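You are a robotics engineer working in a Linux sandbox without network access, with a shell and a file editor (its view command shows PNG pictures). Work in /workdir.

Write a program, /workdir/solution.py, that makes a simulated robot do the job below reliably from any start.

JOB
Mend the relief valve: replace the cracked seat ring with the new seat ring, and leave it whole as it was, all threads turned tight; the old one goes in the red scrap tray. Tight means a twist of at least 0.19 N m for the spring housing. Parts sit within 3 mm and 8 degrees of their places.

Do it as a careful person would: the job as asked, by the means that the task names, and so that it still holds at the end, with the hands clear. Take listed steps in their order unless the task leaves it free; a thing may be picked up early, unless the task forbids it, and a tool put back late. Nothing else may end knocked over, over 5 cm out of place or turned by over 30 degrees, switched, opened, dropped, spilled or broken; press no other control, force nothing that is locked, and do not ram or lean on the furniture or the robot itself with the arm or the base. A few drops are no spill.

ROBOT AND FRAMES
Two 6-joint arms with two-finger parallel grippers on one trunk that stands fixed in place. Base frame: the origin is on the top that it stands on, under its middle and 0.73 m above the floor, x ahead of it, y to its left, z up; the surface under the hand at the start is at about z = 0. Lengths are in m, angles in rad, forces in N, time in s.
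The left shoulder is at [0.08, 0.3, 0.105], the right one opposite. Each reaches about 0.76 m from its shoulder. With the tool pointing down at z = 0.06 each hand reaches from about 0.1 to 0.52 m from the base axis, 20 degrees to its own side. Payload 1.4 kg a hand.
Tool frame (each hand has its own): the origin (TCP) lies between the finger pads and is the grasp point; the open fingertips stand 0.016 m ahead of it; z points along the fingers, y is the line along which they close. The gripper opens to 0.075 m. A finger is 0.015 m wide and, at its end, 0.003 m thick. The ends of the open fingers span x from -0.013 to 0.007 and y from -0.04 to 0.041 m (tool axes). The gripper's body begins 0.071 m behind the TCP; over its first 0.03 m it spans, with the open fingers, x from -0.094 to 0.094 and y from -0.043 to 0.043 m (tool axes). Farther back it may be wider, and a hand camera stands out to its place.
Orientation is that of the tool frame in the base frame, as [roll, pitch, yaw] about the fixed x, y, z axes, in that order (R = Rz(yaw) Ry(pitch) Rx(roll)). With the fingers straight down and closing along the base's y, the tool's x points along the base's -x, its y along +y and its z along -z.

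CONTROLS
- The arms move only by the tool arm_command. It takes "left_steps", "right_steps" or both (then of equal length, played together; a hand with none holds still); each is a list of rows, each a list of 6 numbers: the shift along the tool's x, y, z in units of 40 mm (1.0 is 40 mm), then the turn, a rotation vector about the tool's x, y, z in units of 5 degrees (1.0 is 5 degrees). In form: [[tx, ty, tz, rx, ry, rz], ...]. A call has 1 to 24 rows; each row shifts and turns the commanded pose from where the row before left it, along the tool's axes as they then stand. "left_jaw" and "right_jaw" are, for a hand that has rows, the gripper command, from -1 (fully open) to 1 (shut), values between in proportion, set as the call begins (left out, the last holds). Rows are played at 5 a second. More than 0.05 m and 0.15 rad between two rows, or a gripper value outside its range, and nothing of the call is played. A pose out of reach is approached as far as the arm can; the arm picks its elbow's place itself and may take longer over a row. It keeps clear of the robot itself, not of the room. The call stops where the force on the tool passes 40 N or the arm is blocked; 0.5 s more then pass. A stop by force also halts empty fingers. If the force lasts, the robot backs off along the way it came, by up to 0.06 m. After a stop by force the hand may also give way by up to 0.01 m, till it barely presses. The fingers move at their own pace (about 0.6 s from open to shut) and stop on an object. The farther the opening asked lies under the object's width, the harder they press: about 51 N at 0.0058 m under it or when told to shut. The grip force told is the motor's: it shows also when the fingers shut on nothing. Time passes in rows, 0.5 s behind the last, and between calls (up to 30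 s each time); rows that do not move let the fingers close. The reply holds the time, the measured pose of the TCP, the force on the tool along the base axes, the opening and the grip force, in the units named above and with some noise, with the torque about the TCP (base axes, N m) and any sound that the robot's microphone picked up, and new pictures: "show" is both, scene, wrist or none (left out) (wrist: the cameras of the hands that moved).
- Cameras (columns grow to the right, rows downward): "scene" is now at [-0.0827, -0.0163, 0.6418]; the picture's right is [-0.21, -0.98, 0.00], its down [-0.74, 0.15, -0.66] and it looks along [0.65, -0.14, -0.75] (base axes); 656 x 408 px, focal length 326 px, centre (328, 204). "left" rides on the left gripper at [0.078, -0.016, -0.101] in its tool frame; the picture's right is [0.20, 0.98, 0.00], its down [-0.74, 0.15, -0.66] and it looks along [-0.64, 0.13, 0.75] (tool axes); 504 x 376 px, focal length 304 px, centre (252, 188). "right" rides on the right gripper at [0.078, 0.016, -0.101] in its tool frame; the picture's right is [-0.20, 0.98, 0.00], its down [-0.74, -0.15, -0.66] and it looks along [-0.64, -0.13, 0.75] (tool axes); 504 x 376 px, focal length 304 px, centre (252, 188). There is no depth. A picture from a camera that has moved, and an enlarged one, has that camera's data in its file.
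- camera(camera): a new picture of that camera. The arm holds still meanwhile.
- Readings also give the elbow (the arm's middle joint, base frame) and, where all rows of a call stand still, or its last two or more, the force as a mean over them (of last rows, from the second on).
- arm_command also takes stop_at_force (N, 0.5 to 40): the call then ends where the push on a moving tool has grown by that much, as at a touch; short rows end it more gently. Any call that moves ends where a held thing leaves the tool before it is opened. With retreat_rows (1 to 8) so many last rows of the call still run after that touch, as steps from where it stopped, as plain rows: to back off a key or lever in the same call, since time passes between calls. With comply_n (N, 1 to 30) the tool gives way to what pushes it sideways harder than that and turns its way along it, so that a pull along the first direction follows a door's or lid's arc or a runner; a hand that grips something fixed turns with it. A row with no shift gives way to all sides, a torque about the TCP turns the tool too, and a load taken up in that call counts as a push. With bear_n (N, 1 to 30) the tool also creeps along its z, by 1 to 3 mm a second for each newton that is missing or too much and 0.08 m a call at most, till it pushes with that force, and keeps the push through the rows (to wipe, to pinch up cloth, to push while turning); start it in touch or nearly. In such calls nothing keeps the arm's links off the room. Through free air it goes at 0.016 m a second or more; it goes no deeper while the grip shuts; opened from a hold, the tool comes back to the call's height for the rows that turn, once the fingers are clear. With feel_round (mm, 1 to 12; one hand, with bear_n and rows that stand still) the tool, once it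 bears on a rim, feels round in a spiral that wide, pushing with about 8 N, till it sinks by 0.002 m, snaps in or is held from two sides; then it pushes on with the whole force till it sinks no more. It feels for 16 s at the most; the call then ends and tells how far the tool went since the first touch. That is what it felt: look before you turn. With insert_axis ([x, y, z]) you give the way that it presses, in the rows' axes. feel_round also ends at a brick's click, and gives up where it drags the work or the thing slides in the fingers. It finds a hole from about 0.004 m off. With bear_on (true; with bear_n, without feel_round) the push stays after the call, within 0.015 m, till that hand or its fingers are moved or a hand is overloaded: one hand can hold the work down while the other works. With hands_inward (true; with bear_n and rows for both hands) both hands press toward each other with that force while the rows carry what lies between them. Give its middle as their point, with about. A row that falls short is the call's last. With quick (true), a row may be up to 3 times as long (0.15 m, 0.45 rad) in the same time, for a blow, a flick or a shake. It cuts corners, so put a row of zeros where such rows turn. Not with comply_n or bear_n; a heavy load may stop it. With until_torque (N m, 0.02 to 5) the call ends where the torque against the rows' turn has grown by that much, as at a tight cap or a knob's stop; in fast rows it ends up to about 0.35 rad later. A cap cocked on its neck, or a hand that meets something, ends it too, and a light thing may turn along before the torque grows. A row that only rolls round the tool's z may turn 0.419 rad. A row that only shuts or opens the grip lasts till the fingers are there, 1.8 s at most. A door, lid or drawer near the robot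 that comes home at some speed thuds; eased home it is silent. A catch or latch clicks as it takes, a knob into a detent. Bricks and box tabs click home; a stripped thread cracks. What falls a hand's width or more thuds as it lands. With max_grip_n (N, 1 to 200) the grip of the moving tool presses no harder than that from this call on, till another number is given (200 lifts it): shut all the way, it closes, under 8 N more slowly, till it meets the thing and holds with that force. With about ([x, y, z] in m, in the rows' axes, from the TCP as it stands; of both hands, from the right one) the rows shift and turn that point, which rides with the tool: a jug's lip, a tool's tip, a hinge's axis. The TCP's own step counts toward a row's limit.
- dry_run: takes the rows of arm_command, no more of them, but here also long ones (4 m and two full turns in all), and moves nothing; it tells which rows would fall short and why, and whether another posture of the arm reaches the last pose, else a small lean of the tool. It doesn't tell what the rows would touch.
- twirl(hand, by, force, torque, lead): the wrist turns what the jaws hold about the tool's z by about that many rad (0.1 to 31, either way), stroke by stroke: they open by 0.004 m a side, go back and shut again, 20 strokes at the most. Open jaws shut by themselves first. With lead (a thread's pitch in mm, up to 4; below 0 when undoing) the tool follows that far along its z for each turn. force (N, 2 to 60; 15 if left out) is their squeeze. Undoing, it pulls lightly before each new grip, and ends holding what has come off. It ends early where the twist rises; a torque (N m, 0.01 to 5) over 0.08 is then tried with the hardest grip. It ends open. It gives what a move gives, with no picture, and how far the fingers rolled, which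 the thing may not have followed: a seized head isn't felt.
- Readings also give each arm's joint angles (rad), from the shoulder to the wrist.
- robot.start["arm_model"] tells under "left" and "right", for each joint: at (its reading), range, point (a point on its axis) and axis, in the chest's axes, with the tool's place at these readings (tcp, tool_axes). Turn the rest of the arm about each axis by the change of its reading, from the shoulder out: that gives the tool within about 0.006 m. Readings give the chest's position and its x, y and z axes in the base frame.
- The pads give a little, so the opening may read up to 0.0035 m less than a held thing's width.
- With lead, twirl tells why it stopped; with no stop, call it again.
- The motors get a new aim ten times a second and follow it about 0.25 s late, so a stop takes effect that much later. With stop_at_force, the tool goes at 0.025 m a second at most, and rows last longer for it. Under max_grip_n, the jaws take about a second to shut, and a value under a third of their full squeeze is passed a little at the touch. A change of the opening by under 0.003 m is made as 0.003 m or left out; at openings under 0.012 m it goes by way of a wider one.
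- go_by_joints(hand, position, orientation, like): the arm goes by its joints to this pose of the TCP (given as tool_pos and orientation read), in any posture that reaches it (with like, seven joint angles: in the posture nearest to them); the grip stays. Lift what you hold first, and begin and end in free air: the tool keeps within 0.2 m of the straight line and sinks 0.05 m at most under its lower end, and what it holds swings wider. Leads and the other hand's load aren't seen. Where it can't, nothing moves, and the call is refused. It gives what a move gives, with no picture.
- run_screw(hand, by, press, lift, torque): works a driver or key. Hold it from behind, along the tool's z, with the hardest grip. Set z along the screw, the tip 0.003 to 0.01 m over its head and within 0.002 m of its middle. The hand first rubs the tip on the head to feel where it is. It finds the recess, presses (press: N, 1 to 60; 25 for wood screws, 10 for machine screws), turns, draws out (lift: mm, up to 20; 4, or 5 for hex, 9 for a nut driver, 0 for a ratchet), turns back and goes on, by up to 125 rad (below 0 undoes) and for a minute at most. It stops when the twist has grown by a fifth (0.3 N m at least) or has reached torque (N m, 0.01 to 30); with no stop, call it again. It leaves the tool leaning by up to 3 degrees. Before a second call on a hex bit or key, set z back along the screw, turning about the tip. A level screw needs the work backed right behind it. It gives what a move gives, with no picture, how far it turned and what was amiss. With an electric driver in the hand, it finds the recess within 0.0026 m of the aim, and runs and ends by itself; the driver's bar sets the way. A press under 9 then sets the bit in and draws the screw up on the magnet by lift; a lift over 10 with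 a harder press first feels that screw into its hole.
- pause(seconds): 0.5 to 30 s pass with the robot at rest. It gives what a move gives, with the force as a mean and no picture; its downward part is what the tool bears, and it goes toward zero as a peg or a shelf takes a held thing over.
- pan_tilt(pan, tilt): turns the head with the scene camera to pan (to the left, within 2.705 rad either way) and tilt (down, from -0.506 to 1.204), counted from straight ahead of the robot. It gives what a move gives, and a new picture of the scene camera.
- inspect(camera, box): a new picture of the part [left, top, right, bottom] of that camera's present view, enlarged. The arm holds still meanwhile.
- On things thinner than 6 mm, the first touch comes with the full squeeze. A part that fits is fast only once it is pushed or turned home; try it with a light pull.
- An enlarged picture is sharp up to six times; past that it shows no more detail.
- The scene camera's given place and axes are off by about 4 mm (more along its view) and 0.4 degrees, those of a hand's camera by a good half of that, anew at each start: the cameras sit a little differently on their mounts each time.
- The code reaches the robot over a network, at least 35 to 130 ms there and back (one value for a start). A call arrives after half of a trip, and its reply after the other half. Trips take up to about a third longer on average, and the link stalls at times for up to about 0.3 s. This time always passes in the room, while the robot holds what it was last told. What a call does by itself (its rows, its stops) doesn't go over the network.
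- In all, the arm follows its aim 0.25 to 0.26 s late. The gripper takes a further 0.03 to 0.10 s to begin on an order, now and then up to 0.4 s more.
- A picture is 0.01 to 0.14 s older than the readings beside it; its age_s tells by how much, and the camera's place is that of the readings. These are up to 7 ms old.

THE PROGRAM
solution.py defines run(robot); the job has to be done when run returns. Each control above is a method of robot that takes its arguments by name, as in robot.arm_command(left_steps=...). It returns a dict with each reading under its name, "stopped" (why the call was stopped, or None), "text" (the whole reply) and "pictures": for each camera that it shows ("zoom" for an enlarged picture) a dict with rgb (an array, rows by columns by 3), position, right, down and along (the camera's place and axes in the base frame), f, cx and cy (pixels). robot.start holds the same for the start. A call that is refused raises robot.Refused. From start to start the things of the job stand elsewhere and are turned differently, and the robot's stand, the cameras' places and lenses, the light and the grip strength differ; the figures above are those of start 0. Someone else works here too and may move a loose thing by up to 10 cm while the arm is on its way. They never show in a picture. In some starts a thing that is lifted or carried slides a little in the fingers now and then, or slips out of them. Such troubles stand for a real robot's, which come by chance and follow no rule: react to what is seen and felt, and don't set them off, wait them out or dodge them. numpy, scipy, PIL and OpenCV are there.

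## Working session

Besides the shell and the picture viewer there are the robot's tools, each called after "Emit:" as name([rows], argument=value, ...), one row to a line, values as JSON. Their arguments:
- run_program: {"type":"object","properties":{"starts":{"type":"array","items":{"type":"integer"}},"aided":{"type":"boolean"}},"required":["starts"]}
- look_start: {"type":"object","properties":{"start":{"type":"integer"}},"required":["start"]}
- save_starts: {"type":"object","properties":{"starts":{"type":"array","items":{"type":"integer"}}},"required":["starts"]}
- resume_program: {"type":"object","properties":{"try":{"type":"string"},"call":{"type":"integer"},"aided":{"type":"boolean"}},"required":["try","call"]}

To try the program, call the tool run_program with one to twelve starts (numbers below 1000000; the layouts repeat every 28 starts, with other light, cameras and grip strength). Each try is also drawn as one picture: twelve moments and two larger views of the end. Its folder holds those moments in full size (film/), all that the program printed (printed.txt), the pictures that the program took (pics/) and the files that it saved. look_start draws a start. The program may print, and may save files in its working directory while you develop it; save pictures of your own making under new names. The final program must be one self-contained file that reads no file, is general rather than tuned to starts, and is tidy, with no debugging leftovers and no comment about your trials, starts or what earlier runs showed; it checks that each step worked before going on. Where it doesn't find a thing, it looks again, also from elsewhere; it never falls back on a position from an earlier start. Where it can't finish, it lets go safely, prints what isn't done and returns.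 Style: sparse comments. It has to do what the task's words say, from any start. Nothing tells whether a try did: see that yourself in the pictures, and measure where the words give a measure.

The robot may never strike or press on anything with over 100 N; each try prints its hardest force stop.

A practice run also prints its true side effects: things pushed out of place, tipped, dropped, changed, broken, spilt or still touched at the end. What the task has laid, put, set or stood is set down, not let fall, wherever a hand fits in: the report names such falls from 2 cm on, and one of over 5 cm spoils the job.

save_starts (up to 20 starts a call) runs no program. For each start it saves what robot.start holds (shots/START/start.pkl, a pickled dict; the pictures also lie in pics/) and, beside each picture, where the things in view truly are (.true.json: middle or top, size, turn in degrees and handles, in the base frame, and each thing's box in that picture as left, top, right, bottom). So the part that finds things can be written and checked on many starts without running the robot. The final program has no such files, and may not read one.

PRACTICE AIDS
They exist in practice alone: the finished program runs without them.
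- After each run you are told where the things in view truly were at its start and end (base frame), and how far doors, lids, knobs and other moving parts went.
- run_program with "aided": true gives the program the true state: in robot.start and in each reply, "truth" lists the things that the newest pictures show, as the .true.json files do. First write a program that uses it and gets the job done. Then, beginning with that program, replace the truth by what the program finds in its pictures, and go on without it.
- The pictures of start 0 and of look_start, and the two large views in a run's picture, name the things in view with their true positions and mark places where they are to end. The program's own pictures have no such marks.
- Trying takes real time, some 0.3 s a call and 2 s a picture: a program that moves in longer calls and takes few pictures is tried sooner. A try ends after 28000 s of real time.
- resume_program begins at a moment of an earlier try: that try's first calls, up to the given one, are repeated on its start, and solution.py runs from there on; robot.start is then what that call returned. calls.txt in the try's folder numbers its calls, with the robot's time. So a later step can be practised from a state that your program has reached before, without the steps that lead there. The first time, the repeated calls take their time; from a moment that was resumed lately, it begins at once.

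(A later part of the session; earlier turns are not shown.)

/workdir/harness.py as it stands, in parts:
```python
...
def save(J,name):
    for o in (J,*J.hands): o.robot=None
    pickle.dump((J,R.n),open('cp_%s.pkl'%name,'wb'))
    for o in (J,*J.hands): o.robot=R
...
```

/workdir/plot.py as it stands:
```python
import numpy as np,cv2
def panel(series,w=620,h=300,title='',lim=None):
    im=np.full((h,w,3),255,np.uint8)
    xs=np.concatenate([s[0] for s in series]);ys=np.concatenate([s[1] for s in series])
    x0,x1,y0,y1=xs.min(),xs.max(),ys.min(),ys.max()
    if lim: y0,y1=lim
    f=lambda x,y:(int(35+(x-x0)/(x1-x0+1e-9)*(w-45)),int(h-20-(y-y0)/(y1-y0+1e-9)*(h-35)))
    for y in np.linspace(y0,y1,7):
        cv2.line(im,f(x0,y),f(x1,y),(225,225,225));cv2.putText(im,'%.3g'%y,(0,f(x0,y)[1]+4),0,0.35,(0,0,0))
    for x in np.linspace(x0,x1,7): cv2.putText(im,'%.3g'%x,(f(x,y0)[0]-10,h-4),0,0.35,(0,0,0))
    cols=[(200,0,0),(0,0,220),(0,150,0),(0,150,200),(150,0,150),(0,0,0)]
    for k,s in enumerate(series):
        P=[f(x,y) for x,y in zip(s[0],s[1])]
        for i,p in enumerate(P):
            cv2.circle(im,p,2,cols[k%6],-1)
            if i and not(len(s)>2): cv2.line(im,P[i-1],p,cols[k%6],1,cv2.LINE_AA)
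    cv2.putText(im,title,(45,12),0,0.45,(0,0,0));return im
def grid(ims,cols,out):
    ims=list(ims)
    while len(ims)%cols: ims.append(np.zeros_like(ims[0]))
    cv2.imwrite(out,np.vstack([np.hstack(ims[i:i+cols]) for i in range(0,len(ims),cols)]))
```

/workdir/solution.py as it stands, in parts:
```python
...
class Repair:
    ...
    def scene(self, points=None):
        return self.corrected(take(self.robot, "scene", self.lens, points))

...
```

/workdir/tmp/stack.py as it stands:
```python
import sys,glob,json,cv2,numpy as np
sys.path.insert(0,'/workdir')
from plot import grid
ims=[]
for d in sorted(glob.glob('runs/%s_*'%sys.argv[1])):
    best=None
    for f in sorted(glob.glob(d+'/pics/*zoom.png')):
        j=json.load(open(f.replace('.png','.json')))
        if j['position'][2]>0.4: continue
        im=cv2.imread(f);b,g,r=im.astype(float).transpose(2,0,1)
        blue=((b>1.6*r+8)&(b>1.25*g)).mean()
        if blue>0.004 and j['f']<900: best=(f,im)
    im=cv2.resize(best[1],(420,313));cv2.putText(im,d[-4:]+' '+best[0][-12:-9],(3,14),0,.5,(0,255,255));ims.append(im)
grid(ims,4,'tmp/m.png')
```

View /workdir/tmp/m.png

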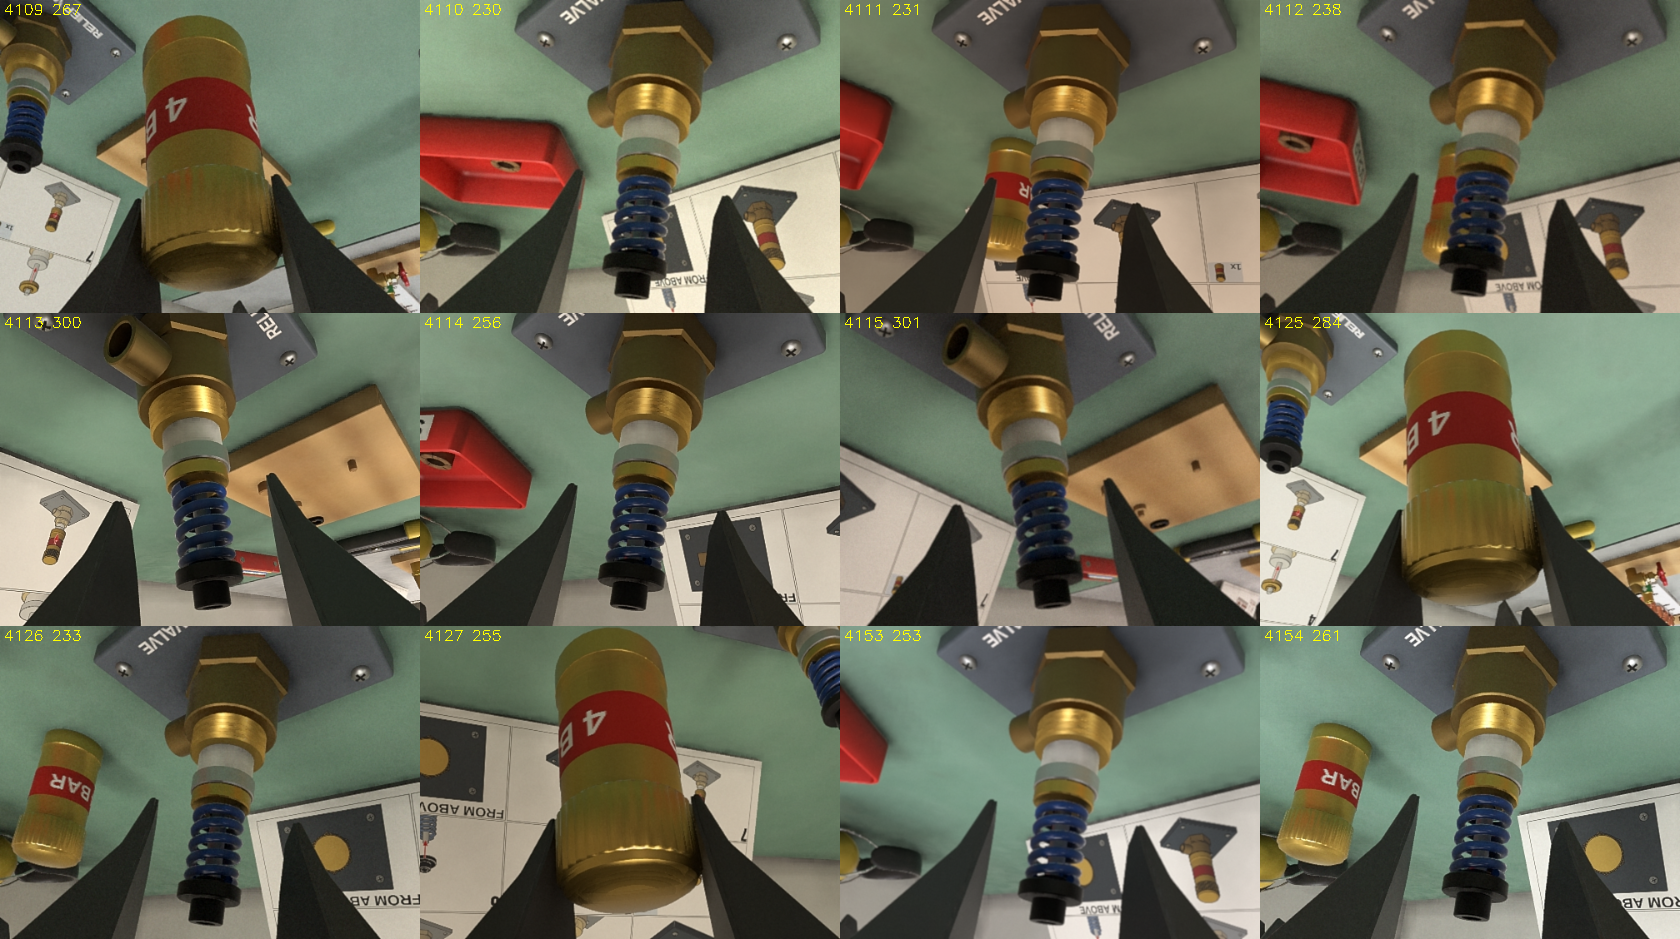

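Emit:
run_program(starts=[4115,4116,4117,4118,4119,4120,4121,4122,4123,4124,4128,4129])

```text
start 4115: the program ran to its end; ended at 664 s after 423 calls; force stops 0; side effects: none; picture: runs/097_start4115/film.png
truly, at the start (base frame, m): new seat ring middle [0.257, 0.035, 0.006], turned -170.0 degrees; spring housing middle [0.33, 0.18, 0.097], turned -90.0 degrees; scrap top [0.281, -0.084, 0.004], turned -75.0 degrees; ear defenders middle [0.42, -0.31, 0.041], turned -78.0 degrees; small parts board middle [0.34, 0.4, 0.015], turned -90.0 degrees; relief valve leaflet middle [0.565, 0.151, 0.133], turned -100.0 degrees; red scrap tray middle [0.281, -0.084, 0.018], turned -75.0 degrees; hex key set middle [0.54, 0.6, 0.014], turned -80.0 degrees; spring clamp middle [0.369, 0.7, 0.012], turned -20.0 degrees
truly, at the end (base frame, m): spring housing middle [0.33, 0.18, 0.097], turned -91.0 degrees; cracked seat ring middle [0.284, -0.08, 0.01], turned -139.0 degrees; scrap top [0.281, -0.084, 0.004], turned -75.0 degrees; ear defenders middle [0.42, -0.31, 0.041], turned -78.0 degrees; small parts board middle [0.34, 0.4, 0.015], turned -90.0 degrees; red scrap tray middle [0.281, -0.084, 0.018], turned -75.0 degrees; spring clamp middle [0.369, 0.7, 0.012], turned -20.0 degrees; hex key set middle [0.54, 0.6, 0.014], turned -80.0 degrees; relief valve leaflet middle [0.565, 0.151, 0.133], turned -100.0 degrees
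The relief valve is mended.

start 4116: the program ran to its end; ended at 589 s after 338 calls; force stops 0; side effects: none; picture: runs/097_start4116/film.png
truly, at the start (base frame, m): spring housing middle [0.33, -0.02, 0.097], turned -90.0 degrees; scrap top [0.259, -0.209, 0.004], turned -99.0 degrees; small parts board middle [0.34, 0.2, 0.015], turned -90.0 degrees; red scrap tray middle [0.259, -0.209, 0.018], turned -99.0 degrees; hex key set middle [0.54, 0.4, 0.014], turned -80.0 degrees; spring clamp middle [0.369, 0.5, 0.012], turned -20.0 degrees; ear defenders middle [0.42, -0.51, 0.041], turned -78.0 degrees; relief valve leaflet middle [0.572, -0.092, 0.133], turned -87.0 degrees
truly, at the end (base frame, m): spring housing middle [0.33, -0.02, 0.097], turned -91.0 degrees; cracked seat ring middle [0.263, -0.21, 0.01], turned -109.0 degrees; scrap top [0.261, -0.213, 0.004], turned -99.0 degrees; small parts board middle [0.34, 0.2, 0.015], turned -90.0 degrees; ear defenders middle [0.42, -0.51, 0.041], turned -78.0 degrees; red scrap tray middle [0.261, -0.213, 0.018], turned -99.0 degrees; spring clamp middle [0.369, 0.5, 0.012], turned -20.0 degrees; hex key set middle [0.54, 0.4, 0.014], turned -80.0 degrees; relief valve leaflet middle [0.572, -0.092, 0.133], turned -87.0 degrees
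The relief valve is mended.

start 4117: the program ran to its end; ended at 585 s after 349 calls; force stops 0; side effects: none; picture: runs/097_start4117/film.png
truly, at the start (base frame, m): new seat ring middle [0.235, 0.106, 0.006], turned 126.0 degrees; spring housing middle [0.33, 0.18, 0.097], turned -90.0 degrees; scrap top [0.329, -0.14, 0.004], turned -97.0 degrees; ear defenders middle [0.42, -0.31, 0.041], turned -78.0 degrees; small parts board middle [0.34, 0.4, 0.015], turned -90.0 degrees; red scrap tray middle [0.329, -0.14, 0.018], turned -97.0 degrees; relief valve leaflet middle [0.56, 0.105, 0.133], turned -101.0 degrees; hex key set middle [0.54, 0.6, 0.014], turned -80.0 degrees
truly, at the end (base frame, m): spring housing middle [0.33, 0.18, 0.097], turned -92.0 degrees; cracked seat ring middle [0.334, -0.141, 0.01], turned -127.0 degrees; scrap top [0.33, -0.14, 0.004], turned -97.0 degrees; ear defenders middle [0.42, -0.31, 0.041], turned -78.0 degrees; small parts board middle [0.34, 0.4, 0.015], turned -90.0 degrees; red scrap tray middle [0.33, -0.14, 0.018], turned -97.0 degrees; spring clamp middle [0.369, 0.7, 0.012], turned -20.0 degrees; hex key set middle [0.54, 0.6, 0.014], turned -80.0 degrees; relief valve leaflet middle [0.56, 0.105, 0.133], turned -101.0 degrees
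The relief valve is mended.

start 4118: the program ran to its end; ended at 645 s after 394 calls; force stops 0; side effects: none; picture: runs/097_start4118/film.png
truly, at the start (base frame, m): new seat ring middle [0.237, -0.038, 0.006], turned -57.0 degrees; spring housing middle [0.33, -0.02, 0.097], turned -90.0 degrees; scrap top [0.356, -0.222, 0.004], turned -104.0 degrees; red scrap tray middle [0.356, -0.222, 0.018], turned -104.0 degrees; small parts board middle [0.34, 0.2, 0.015], turned -90.0 degrees; hex key set middle [0.54, 0.4, 0.014], turned -80.0 degrees; spring clamp middle [0.369, 0.5, 0.012], turned -20.0 degrees; ear defenders middle [0.42, -0.51, 0.041], turned -78.0 degrees; relief valve leaflet middle [0.592, -0.131, 0.133], turned -91.0 degrees
truly, at the end (base frame, m): spring housing middle [0.33, -0.02, 0.097], turned -91.0 degrees; cracked seat ring middle [0.358, -0.224, 0.01], turned -121.0 degrees; scrap top [0.356, -0.222, 0.004], turned -104.0 degrees; red scrap tray middle [0.356, -0.222, 0.018], turned -104.0 degrees; small parts board middle [0.34, 0.2, 0.015], turned -90.0 degrees; ear defenders middle [0.42, -0.51, 0.041], turned -78.0 degrees; spring clamp middle [0.369, 0.5, 0.012], turned -20.0 degrees; hex key set middle [0.54, 0.4, 0.014], turned -80.0 degrees; relief valve leaflet middle [0.592, -0.131, 0.133], turned -91.0 degrees
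The relief valve is mended.

start 4119: the program ran to its end; ended at 620 s after 369 calls; force stops 0; side effects: none; picture: runs/097_start4119/film.png
truly, at the start (base frame, m): new seat ring middle [0.262, 0.027, 0.006], turned 68.0 degrees; spring housing middle [0.33, 0.18, 0.097], turned -90.0 degrees; scrap top [0.372, -0.132, 0.004], turned -67.0 degrees; ear defenders middle [0.42, -0.31, 0.041], turned -78.0 degrees; small parts board middle [0.34, 0.4, 0.015], turned -90.0 degrees; red scrap tray middle [0.372, -0.132, 0.018], turned -67.0 degrees; relief valve leaflet middle [0.604, 0.085, 0.133], turned -85.0 degrees; hex key set middle [0.54, 0.6, 0.014], turned -80.0 degrees; spring clamp middle [0.369, 0.7, 0.012], turned -20.0 degrees
truly, at the end (base frame, m): valve poppet middle [0.331, 0.18, 0.101], turned -89.0 degrees; spring plate middle [0.33, 0.18, 0.086], turned -89.0 degrees; spring housing middle [0.33, 0.18, 0.097], turned -91.0 degrees; cracked seat ring middle [0.376, -0.132, 0.01], turned -130.0 degrees; scrap top [0.373, -0.133, 0.004], turned -67.0 degrees; ear defenders middle [0.42, -0.31, 0.041], turned -78.0 degrees; small parts board middle [0.34, 0.4, 0.015], turned -90.0 degrees; red scrap tray middle [0.373, -0.133, 0.018], turned -67.0 degrees; spring clamp middle [0.369, 0.7, 0.012], turned -20.0 degrees; hex key set middle [0.54, 0.6, 0.014], turned -80.0 degrees
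The relief valve is mended.

start 4120: the program ran to its end; ended at 600 s after 326 calls; force stops 0; side effects: none; picture: runs/097_start4120/film.png
truly, at the start (base frame, m): new seat ring middle [0.229, 0.007, 0.006], turned -173.0 degrees; spring housing middle [0.33, -0.02, 0.097], turned -90.0 degrees; scrap top [0.288, -0.186, 0.004], turned 7.0 degrees; small parts board middle [0.34, 0.2, 0.015], turned -90.0 degrees; red scrap tray middle [0.288, -0.186, 0.018], turned 7.0 degrees; hex key set middle [0.54, 0.4, 0.014], turned -80.0 degrees; spring clamp middle [0.369, 0.5, 0.012], turned -20.0 degrees; ear defenders middle [0.42, -0.51, 0.041], turned -78.0 degrees; relief valve leaflet middle [0.612, -0.145, 0.133], turned -94.0 degrees
truly, at the end (base frame, m): spring housing middle [0.33, -0.02, 0.097], turned -91.0 degrees; cracked seat ring middle [0.29, -0.186, 0.01], turned -110.0 degrees; scrap top [0.288, -0.186, 0.004], turned 7.0 degrees; small parts board middle [0.34, 0.2, 0.015], turned -90.0 degrees; ear defenders middle [0.42, -0.51, 0.041], turned -78.0 degrees; red scrap tray middle [0.288, -0.186, 0.018], turned 7.0 degrees; spring clamp middle [0.369, 0.5, 0.012], turned -20.0 degrees; hex key set middle [0.54, 0.4, 0.014], turned -80.0 degrees; relief valve leaflet middle [0.612, -0.145, 0.133], turned -94.0 degrees
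The relief valve is mended.

start 4121: the program ran to its end; ended at 587 s after 347 calls; force stops 0; side effects: none; picture: runs/097_start4121/film.png
truly, at the start (base frame, m): new seat ring middle [0.251, -0.111, 0.006], turned 75.0 degrees; spring housing middle [0.33, -0.02, 0.097], turned -90.0 degrees; scrap top [0.317, -0.221, 0.004], turned -87.0 degrees; small parts board middle [0.34, 0.2, 0.015], turned -90.0 degrees; red scrap tray middle [0.317, -0.221, 0.018], turned -87.0 degrees; hex key set middle [0.54, 0.4, 0.014], turned -80.0 degrees; spring clamp middle [0.369, 0.5, 0.012], turned -20.0 degrees; ear defenders middle [0.42, -0.51, 0.041], turned -78.0 degrees; relief valve leaflet middle [0.549, 0.003, 0.133], turned -89.0 degrees; air silencer middle [0.35, 0.705, 0.044], turned -90.0 degrees; wheel valve middle [0.261, 0.713, 0.045], turned -98.0 degrees
truly, at the end (base frame, m): spring housing middle [0.33, -0.02, 0.097], turned -90.0 degrees; cracked seat ring middle [0.318, -0.221, 0.01], turned -119.0 degrees; scrap top [0.317, -0.221, 0.004], turned -87.0 degrees; red scrap tray middle [0.317, -0.221, 0.018], turned -87.0 degrees; small parts board middle [0.34, 0.2, 0.015], turned -90.0 degrees; ear defenders middle [0.42, -0.51, 0.041], turned -78.0 degrees; spring clamp middle [0.369, 0.5, 0.012], turned -20.0 degrees; hex key set middle [0.54, 0.4, 0.014], turned -80.0 degrees; relief valve leaflet middle [0.549, 0.003, 0.133], turned -89.0 degrees
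The relief valve is mended.

start 4122: the program ran to its end; ended at 590 s after 365 calls; force stops 0; side effects: none; picture: runs/097_start4122/film.png
truly, at the start (base frame, m): new seat ring middle [0.227, 0.238, 0.006], turned -133.0 degrees; spring housing middle [0.33, 0.18, 0.097], turned -90.0 degrees; scrap top [0.343, -0.117, 0.004], turned -64.0 degrees; ear defenders middle [0.42, -0.31, 0.041], turned -78.0 degrees; small parts board middle [0.34, 0.4, 0.015], turned -90.0 degrees; red scrap tray middle [0.343, -0.117, 0.018], turned -64.0 degrees; relief valve leaflet middle [0.592, 0.071, 0.133], turned -99.0 degrees; hex key set middle [0.54, 0.6, 0.014], turned -80.0 degrees; spring clamp middle [0.369, 0.7, 0.012], turned -20.0 degrees
truly, at the end (base frame, m): valve poppet middle [0.331, 0.18, 0.101], turned -89.0 degrees; spring plate middle [0.33, 0.18, 0.086], turned -89.0 degrees; spring housing middle [0.33, 0.18, 0.097], turned -90.0 degrees; cracked seat ring middle [0.347, -0.111, 0.01], turned -125.0 degrees; scrap top [0.343, -0.117, 0.004], turned -64.0 degrees; ear defenders middle [0.42, -0.31, 0.041], turned -78.0 degrees; small parts board middle [0.34, 0.4, 0.015], turned -90.0 degrees; red scrap tray middle [0.343, -0.117, 0.018], turned -64.0 degrees; spring clamp middle [0.369, 0.7, 0.012], turned -20.0 degrees; hex key set middle [0.54, 0.6, 0.014], turned -80.0 degrees; relief valve leaflet middle [0.592, 0.071, 0.133], turned -99.0 degrees
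The relief valve is mended.

start 4123: the program ran to its end; ended at 607 s after 346 calls; force stops 0; side effects: none; picture: runs/097_start4123/film.png
truly, at the start (base frame, m): new seat ring middle [0.325, -0.016, 0.006], turned 150.0 degrees; spring housing middle [0.33, 0.18, 0.097], turned -90.0 degrees; scrap top [0.283, -0.127, 0.004], turned -95.0 degrees; ear defenders middle [0.42, -0.31, 0.041], turned -78.0 degrees; small parts board middle [0.34, 0.4, 0.015], turned -90.0 degrees; red scrap tray middle [0.283, -0.127, 0.018], turned -95.0 degrees; relief valve leaflet middle [0.581, 0.047, 0.133], turned -80.0 degrees; hex key set middle [0.54, 0.6, 0.014], turned -80.0 degrees
truly, at the end (base frame, m): spring housing middle [0.33, 0.18, 0.097], turned -91.0 degrees; cracked seat ring middle [0.282, -0.123, 0.01], turned -131.0 degrees; scrap top [0.283, -0.127, 0.004], turned -95.0 degrees; ear defenders middle [0.42, -0.31, 0.041], turned -78.0 degrees; small parts board middle [0.34, 0.4, 0.015], turned -90.0 degrees; red scrap tray middle [0.283, -0.127, 0.018], turned -95.0 degrees; spring clamp middle [0.369, 0.7, 0.012], turned -20.0 degrees; hex key set middle [0.54, 0.6, 0.014], turned -80.0 degrees; relief valve leaflet middle [0.581, 0.047, 0.133], turned -80.0 degrees
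The relief valve is mended.

start 4124: the program ran to its end; ended at 600 s after 320 calls; force stops 0; side effects: none; picture: runs/097_start4124/film.png
truly, at the start (base frame, m): new seat ring middle [0.424, 0.066, 0.006], turned 86.0 degrees; spring housing middle [0.33, -0.02, 0.097], turned -90.0 degrees; scrap top [0.373, -0.186, 0.004], turned 0.0 degrees; small parts board middle [0.34, 0.2, 0.015], turned -90.0 degrees; red scrap tray middle [0.373, -0.186, 0.018], turned 0.0 degrees; hex key set middle [0.54, 0.4, 0.014], turned -80.0 degrees; spring clamp middle [0.369, 0.5, 0.012], turned -20.0 degrees; ear defenders middle [0.42, -0.51, 0.041], turned -78.0 degrees; relief valve leaflet middle [0.573, 0.107, 0.133], turned -90.0 degrees
truly, at the end (base frame, m): spring housing middle [0.33, -0.02, 0.097], turned -90.0 degrees; cracked seat ring middle [0.376, -0.188, 0.01], turned -116.0 degrees; scrap top [0.376, -0.194, 0.004], turned 0.0 degrees; small parts board middle [0.34, 0.2, 0.015], turned -90.0 degrees; red scrap tray middle [0.376, -0.194, 0.018], turned 0.0 degrees; ear defenders middle [0.42, -0.51, 0.041], turned -78.0 degrees; spring clamp middle [0.369, 0.5, 0.012], turned -20.0 degrees; hex key set middle [0.54, 0.4, 0.014], turned -80.0 degrees; relief valve leaflet middle [0.573, 0.107, 0.133], turned -90.0 degrees
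The relief valve is mended.

start 4128: the program ran to its end; ended at 844 s after 567 calls; force stops 0; side effects: none; picture: runs/097_start4128/film.png
truly, at the start (base frame, m): new seat ring middle [0.401, -0.05, 0.006], turned 37.0 degrees; spring housing middle [0.33, -0.02, 0.097], turned -90.0 degrees; scrap top [0.342, -0.226, 0.004], turned -115.0 degrees; red scrap tray middle [0.342, -0.226, 0.018], turned -115.0 degrees; small parts board middle [0.34, 0.2, 0.015], turned -90.0 degrees; hex key set middle [0.54, 0.4, 0.014], turned -80.0 degrees; spring clamp middle [0.369, 0.5, 0.012], turned -20.0 degrees; ear defenders middle [0.42, -0.51, 0.041], turned -78.0 degrees; relief valve leaflet middle [0.614, -0.119, 0.133], turned -88.0 degrees
truly, at the end (base frame, m): spring housing middle [0.33, -0.02, 0.097], turned 72.0 degrees; cracked seat ring middle [0.343, -0.224, 0.01], turned -121.0 degrees; scrap top [0.342, -0.226, 0.004], turned -115.0 degrees; red scrap tray middle [0.342, -0.226, 0.018], turned -115.0 degrees; small parts board middle [0.34, 0.2, 0.015], turned -90.0 degrees; ear defenders middle [0.42, -0.51, 0.041], turned -78.0 degrees; spring clamp middle [0.369, 0.5, 0.012], turned -20.0 degrees; hex key set middle [0.54, 0.4, 0.014], turned -80.0 degrees; relief valve leaflet middle [0.614, -0.119, 0.133], turned -88.0 degrees
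the spring housing slipped out of the fingers
The relief valve is mended.

start 4129: the program ran to its end; ended at 577 s after 334 calls; force stops 0; side effects: none; picture: runs/097_start4129/film.png
truly, at the start (base frame, m): new seat ring middle [0.236, 0.069, 0.006], turned 152.0 degrees; spring housing middle [0.33, -0.02, 0.097], turned -90.0 degrees; scrap top [0.272, -0.191, 0.004], turned -73.0 degrees; small parts board middle [0.34, 0.2, 0.015], turned -90.0 degrees; red scrap tray middle [0.272, -0.191, 0.018], turned -73.0 degrees; hex key set middle [0.54, 0.4, 0.014], turned -80.0 degrees; spring clamp middle [0.369, 0.5, 0.012], turned -20.0 degrees; ear defenders middle [0.42, -0.51, 0.041], turned -78.0 degrees; relief valve leaflet middle [0.566, -0.022, 0.133], turned -102.0 degrees; air silencer middle [0.35, 0.705, 0.044], turned -90.0 degrees; wheel valve middle [0.261, 0.713, 0.045], turned -98.0 degrees
truly, at the end (base frame, m): spring housing middle [0.33, -0.02, 0.097], turned -91.0 degrees; cracked seat ring middle [0.274, -0.188, 0.01], turned -110.0 degrees; scrap top [0.272, -0.19, 0.004], turned -73.0 degrees; small parts board middle [0.34, 0.2, 0.015], turned -90.0 degrees; ear defenders middle [0.42, -0.51, 0.041], turned -78.0 degrees; red scrap tray middle [0.272, -0.19, 0.018], turned -73.0 degrees; spring clamp middle [0.369, 0.5, 0.012], turned -20.0 degrees; hex key set middle [0.54, 0.4, 0.014], turned -80.0 degrees; relief valve leaflet middle [0.566, -0.022, 0.133], turned -102.0 degrees
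The relief valve is mended.
```

```bash
cd /workdir; cmp solution.py old/solution_097.py && cmp solution.py runs/097_start4129/solution.py && echo same; grep -n "SEAT_TOP *[,=]\|SHOULDER *[,=]" solution.py | head -3; python tmp/stack.py 097; python - <<'E'
import glob
from PIL import Image,ImageDraw
F=sorted(glob.glob('runs/097_start4128/pics/*scene.png'));print([f[-13:-10] for f in F])
import sys,json,numpy as np
sys.path.insert(0,'.')
ims=[]
for f in F[4:]:
    im=Image.open(f).convert('RGB').crop((200,60,480,270));ImageDraw.Draw(im).text((3,3),'4128 '+f[-13:-10],fill='yellow');ims.append(im)
for n in (4115,4118,4119,4122,4128):
    f=sorted(glob.glob('runs/097_start%d/pics/*zoom.png'%n))[-1];im=Image.open(f).convert('RGB');w,h=im.size;im=im.crop(((w-h*4//3)//2,0,(w+h*4//3)//2,h)).resize((280,210));ImageDraw.Draw(im).text((3,3),'%d end'%n,fill='yellow');ims.append(im)
M=Image.new('RGB',(280*6,210*((len(ims)+5)//6)))
for i,im in enumerate(ims):M.paste(im,(i%6*280,i//6*210))
M.save('tmp/m2.png')
E
```

```text
same
461:PLATE, SHOULDER, SEAT, SEAT_TOP, THREAD_START, LABEL = 0.012, 0.05, 0.062, 0.074, 0.056, 0.0415
663:POPPET = Part("poppet and spring", STACK, SEAT_TOP, 0.063, "black", 0.052,
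728:        self.foot, self.thread, self.held_back = SHOULDER, 5.05 * 2 * np.pi, False
['000', '001', '010', '011', '127', '146', '147', '148', '172', '174', '177', '238', '241', '267', '274', '322', '329', '352', '359', '387', '394', '439', '446', '491', '494']
```

View /workdir/tmp/m.png

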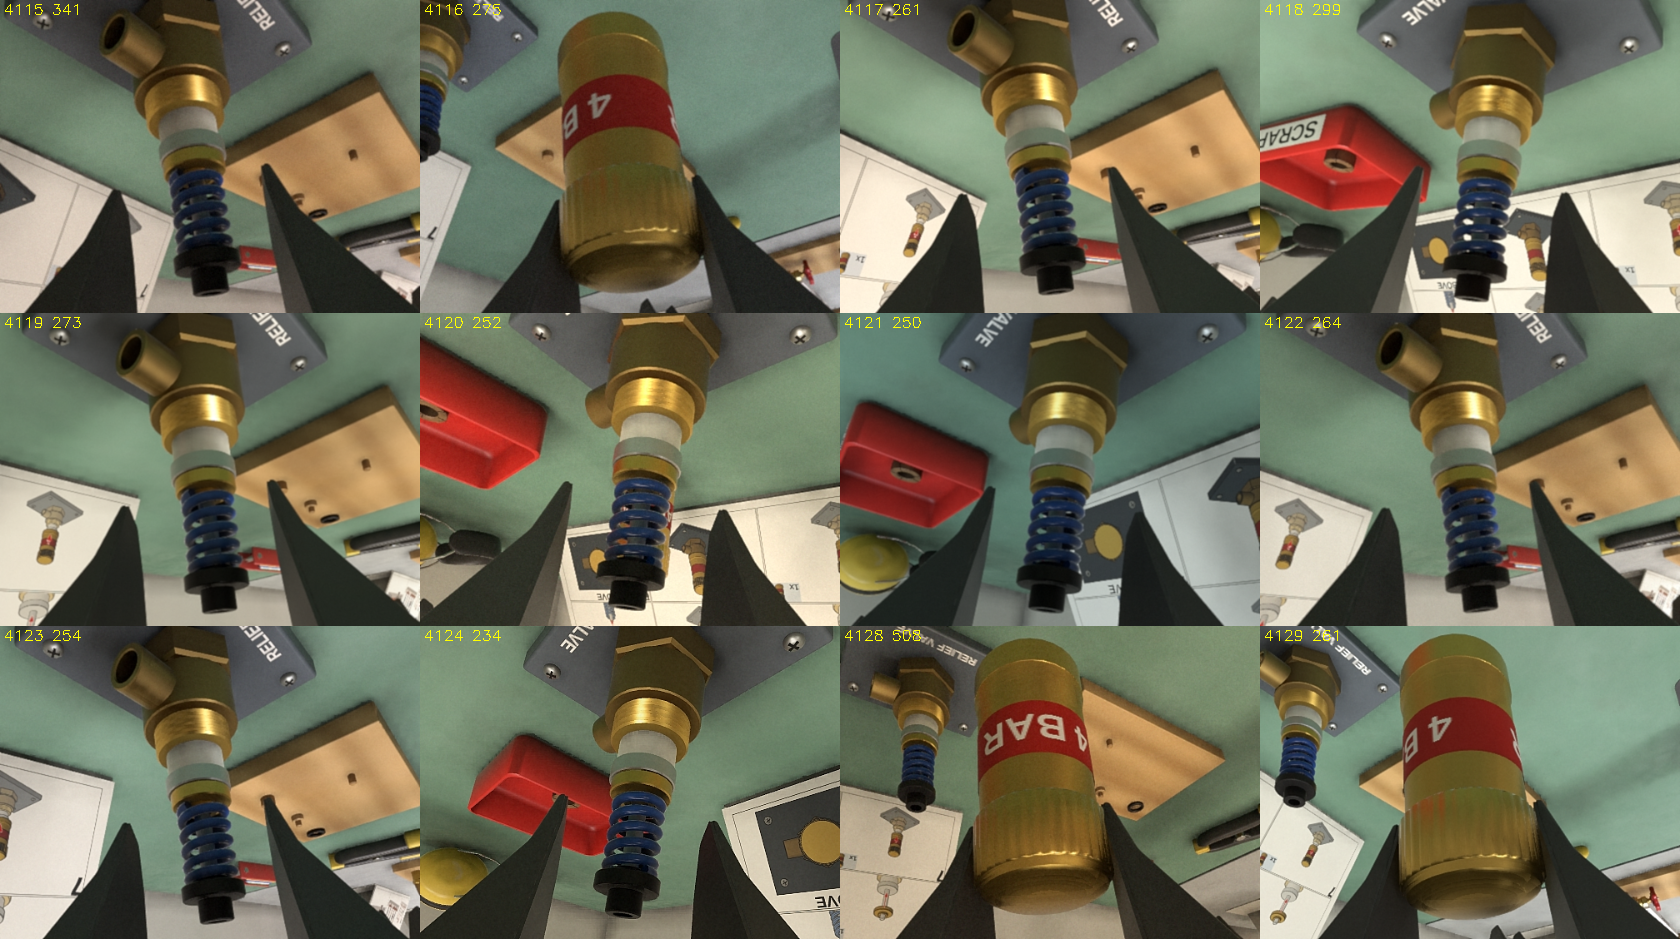

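View /workdir/tmp/m2.png

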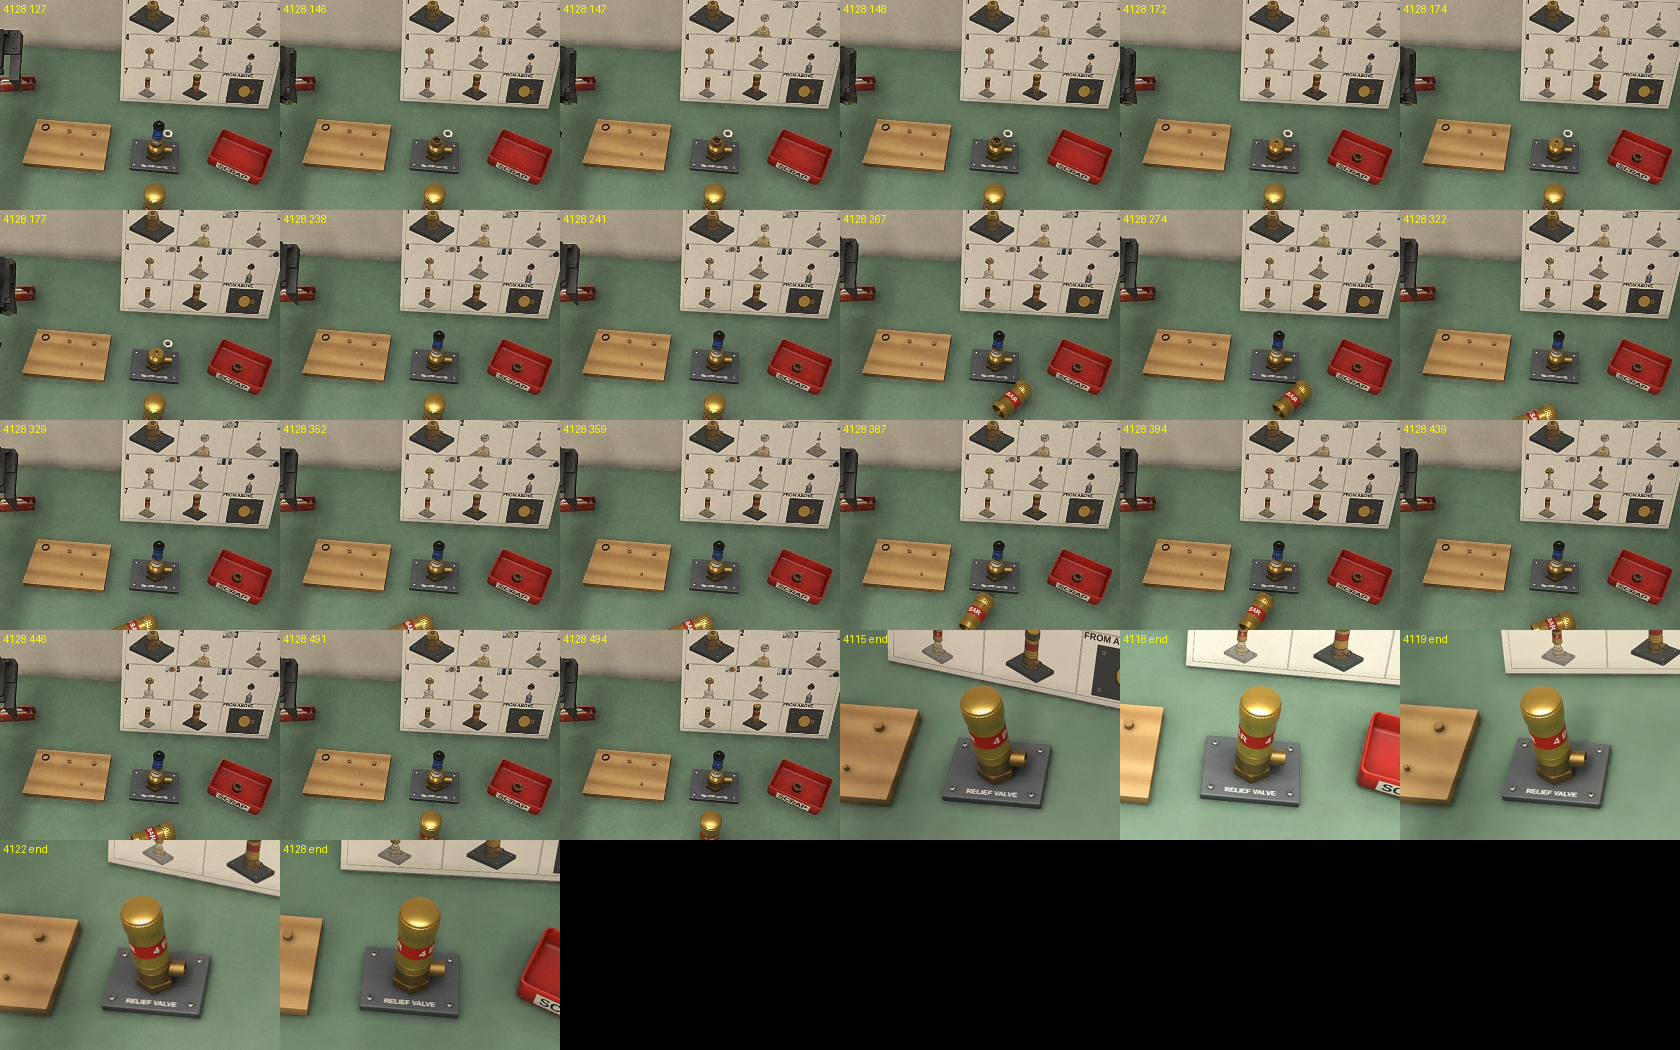

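View /workdir/runs/097_start4119/film.png

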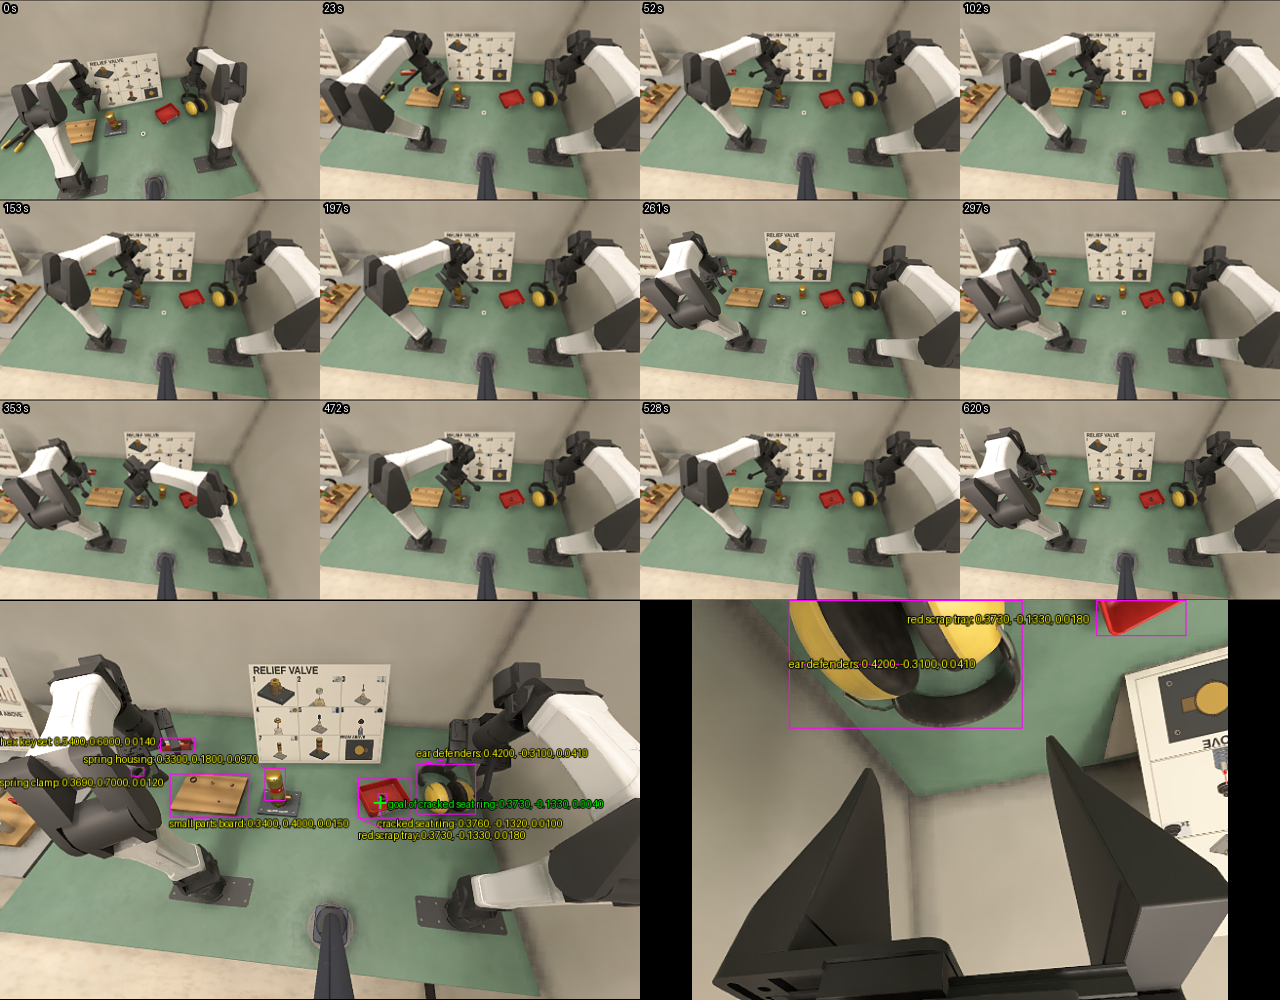

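```bash
cd /workdir && python - <<'E'
import glob
from PIL import Image,ImageDraw
rows=[]
for n in (4115,4118):
    F=sorted(glob.glob('runs/097_start%d/pics/*scene.png'%n));print(n,[f[-13:-10] for f in F])
    for f in F[4:]:
        im=Image.open(f).convert('RGB').crop((170,110,490,330));ImageDraw.Draw(im).text((3,3),'%d '%n+f[-13:-10],fill='yellow');rows.append(im)
M=Image.new('RGB',(320*5,220*((len(rows)+4)//5)))
for i,im in enumerate(rows):M.paste(im,(i%5*320,i//5*220))
M.save('tmp/m2.png')
E
grep -nE "open\(|pickle|truth|np\.load|imwrite|\.save\(" solution.py
```

```text
4115 ['000', '001', '010', '011', '138', '165', '166', '167', '194', '196', '199', '208', '211', '346', '349']
4118 ['000', '001', '010', '011', '124', '143', '144', '145', '169', '171', '174', '183', '186', '305', '308']
```

View /workdir/tmp/m2.png

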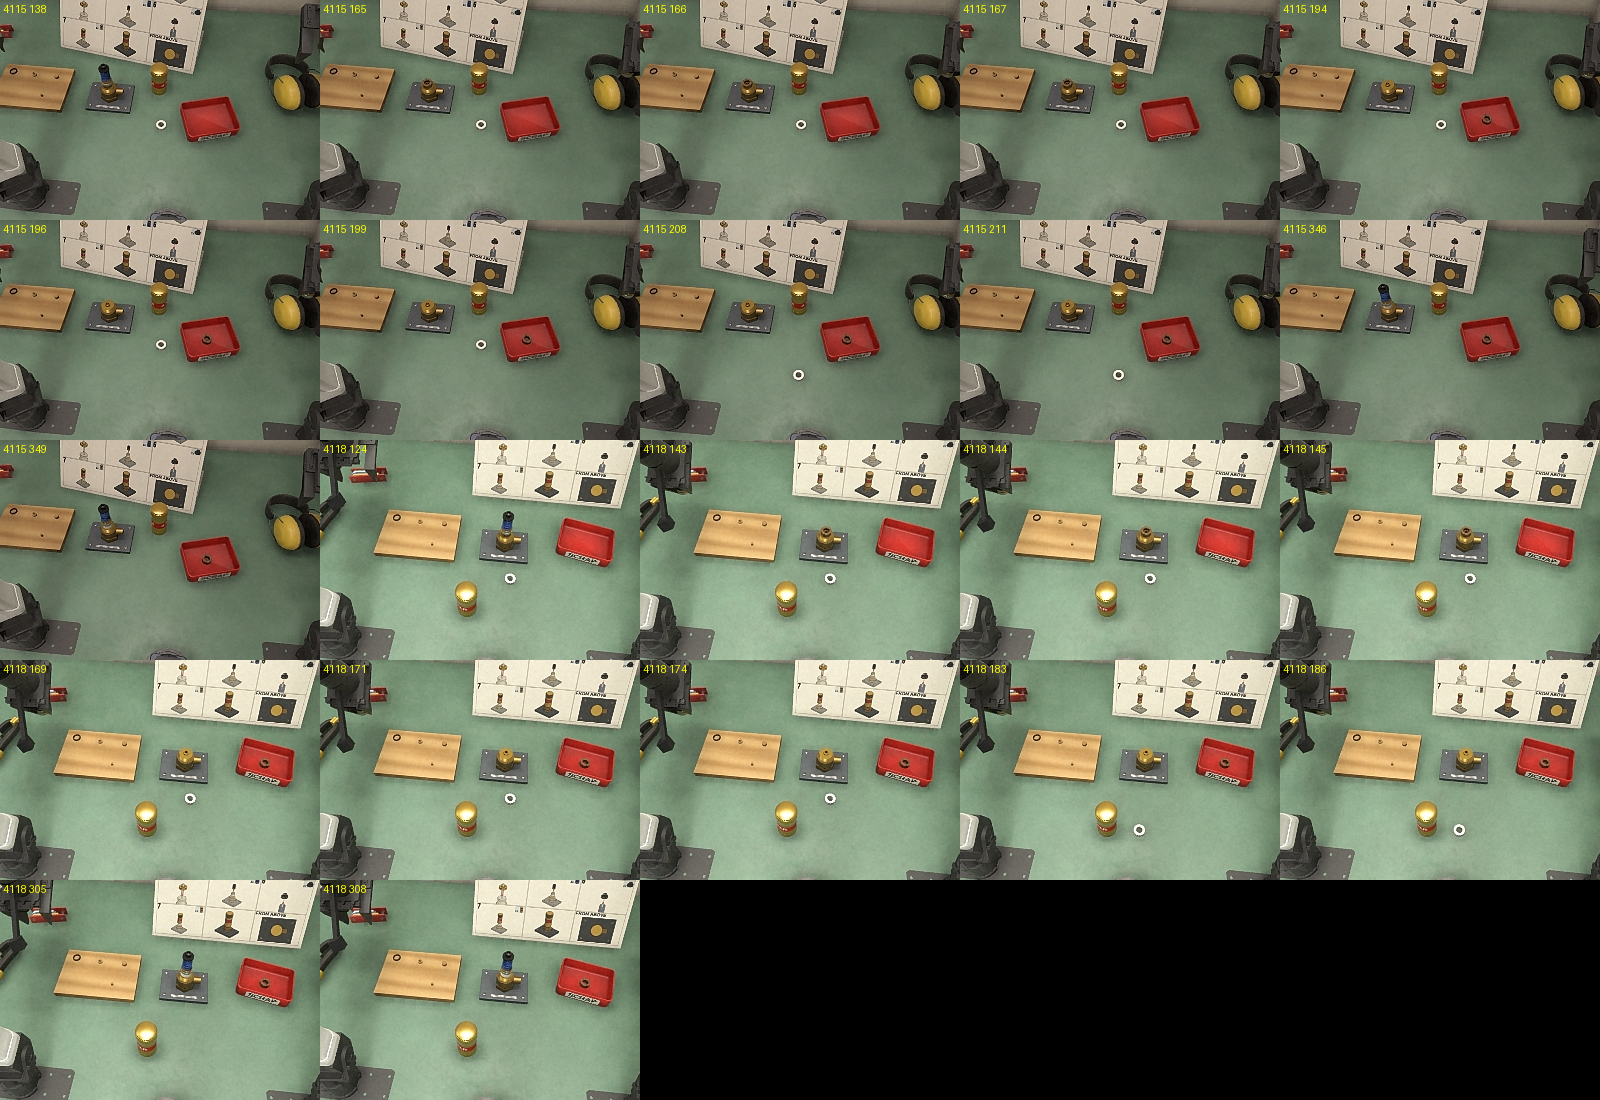

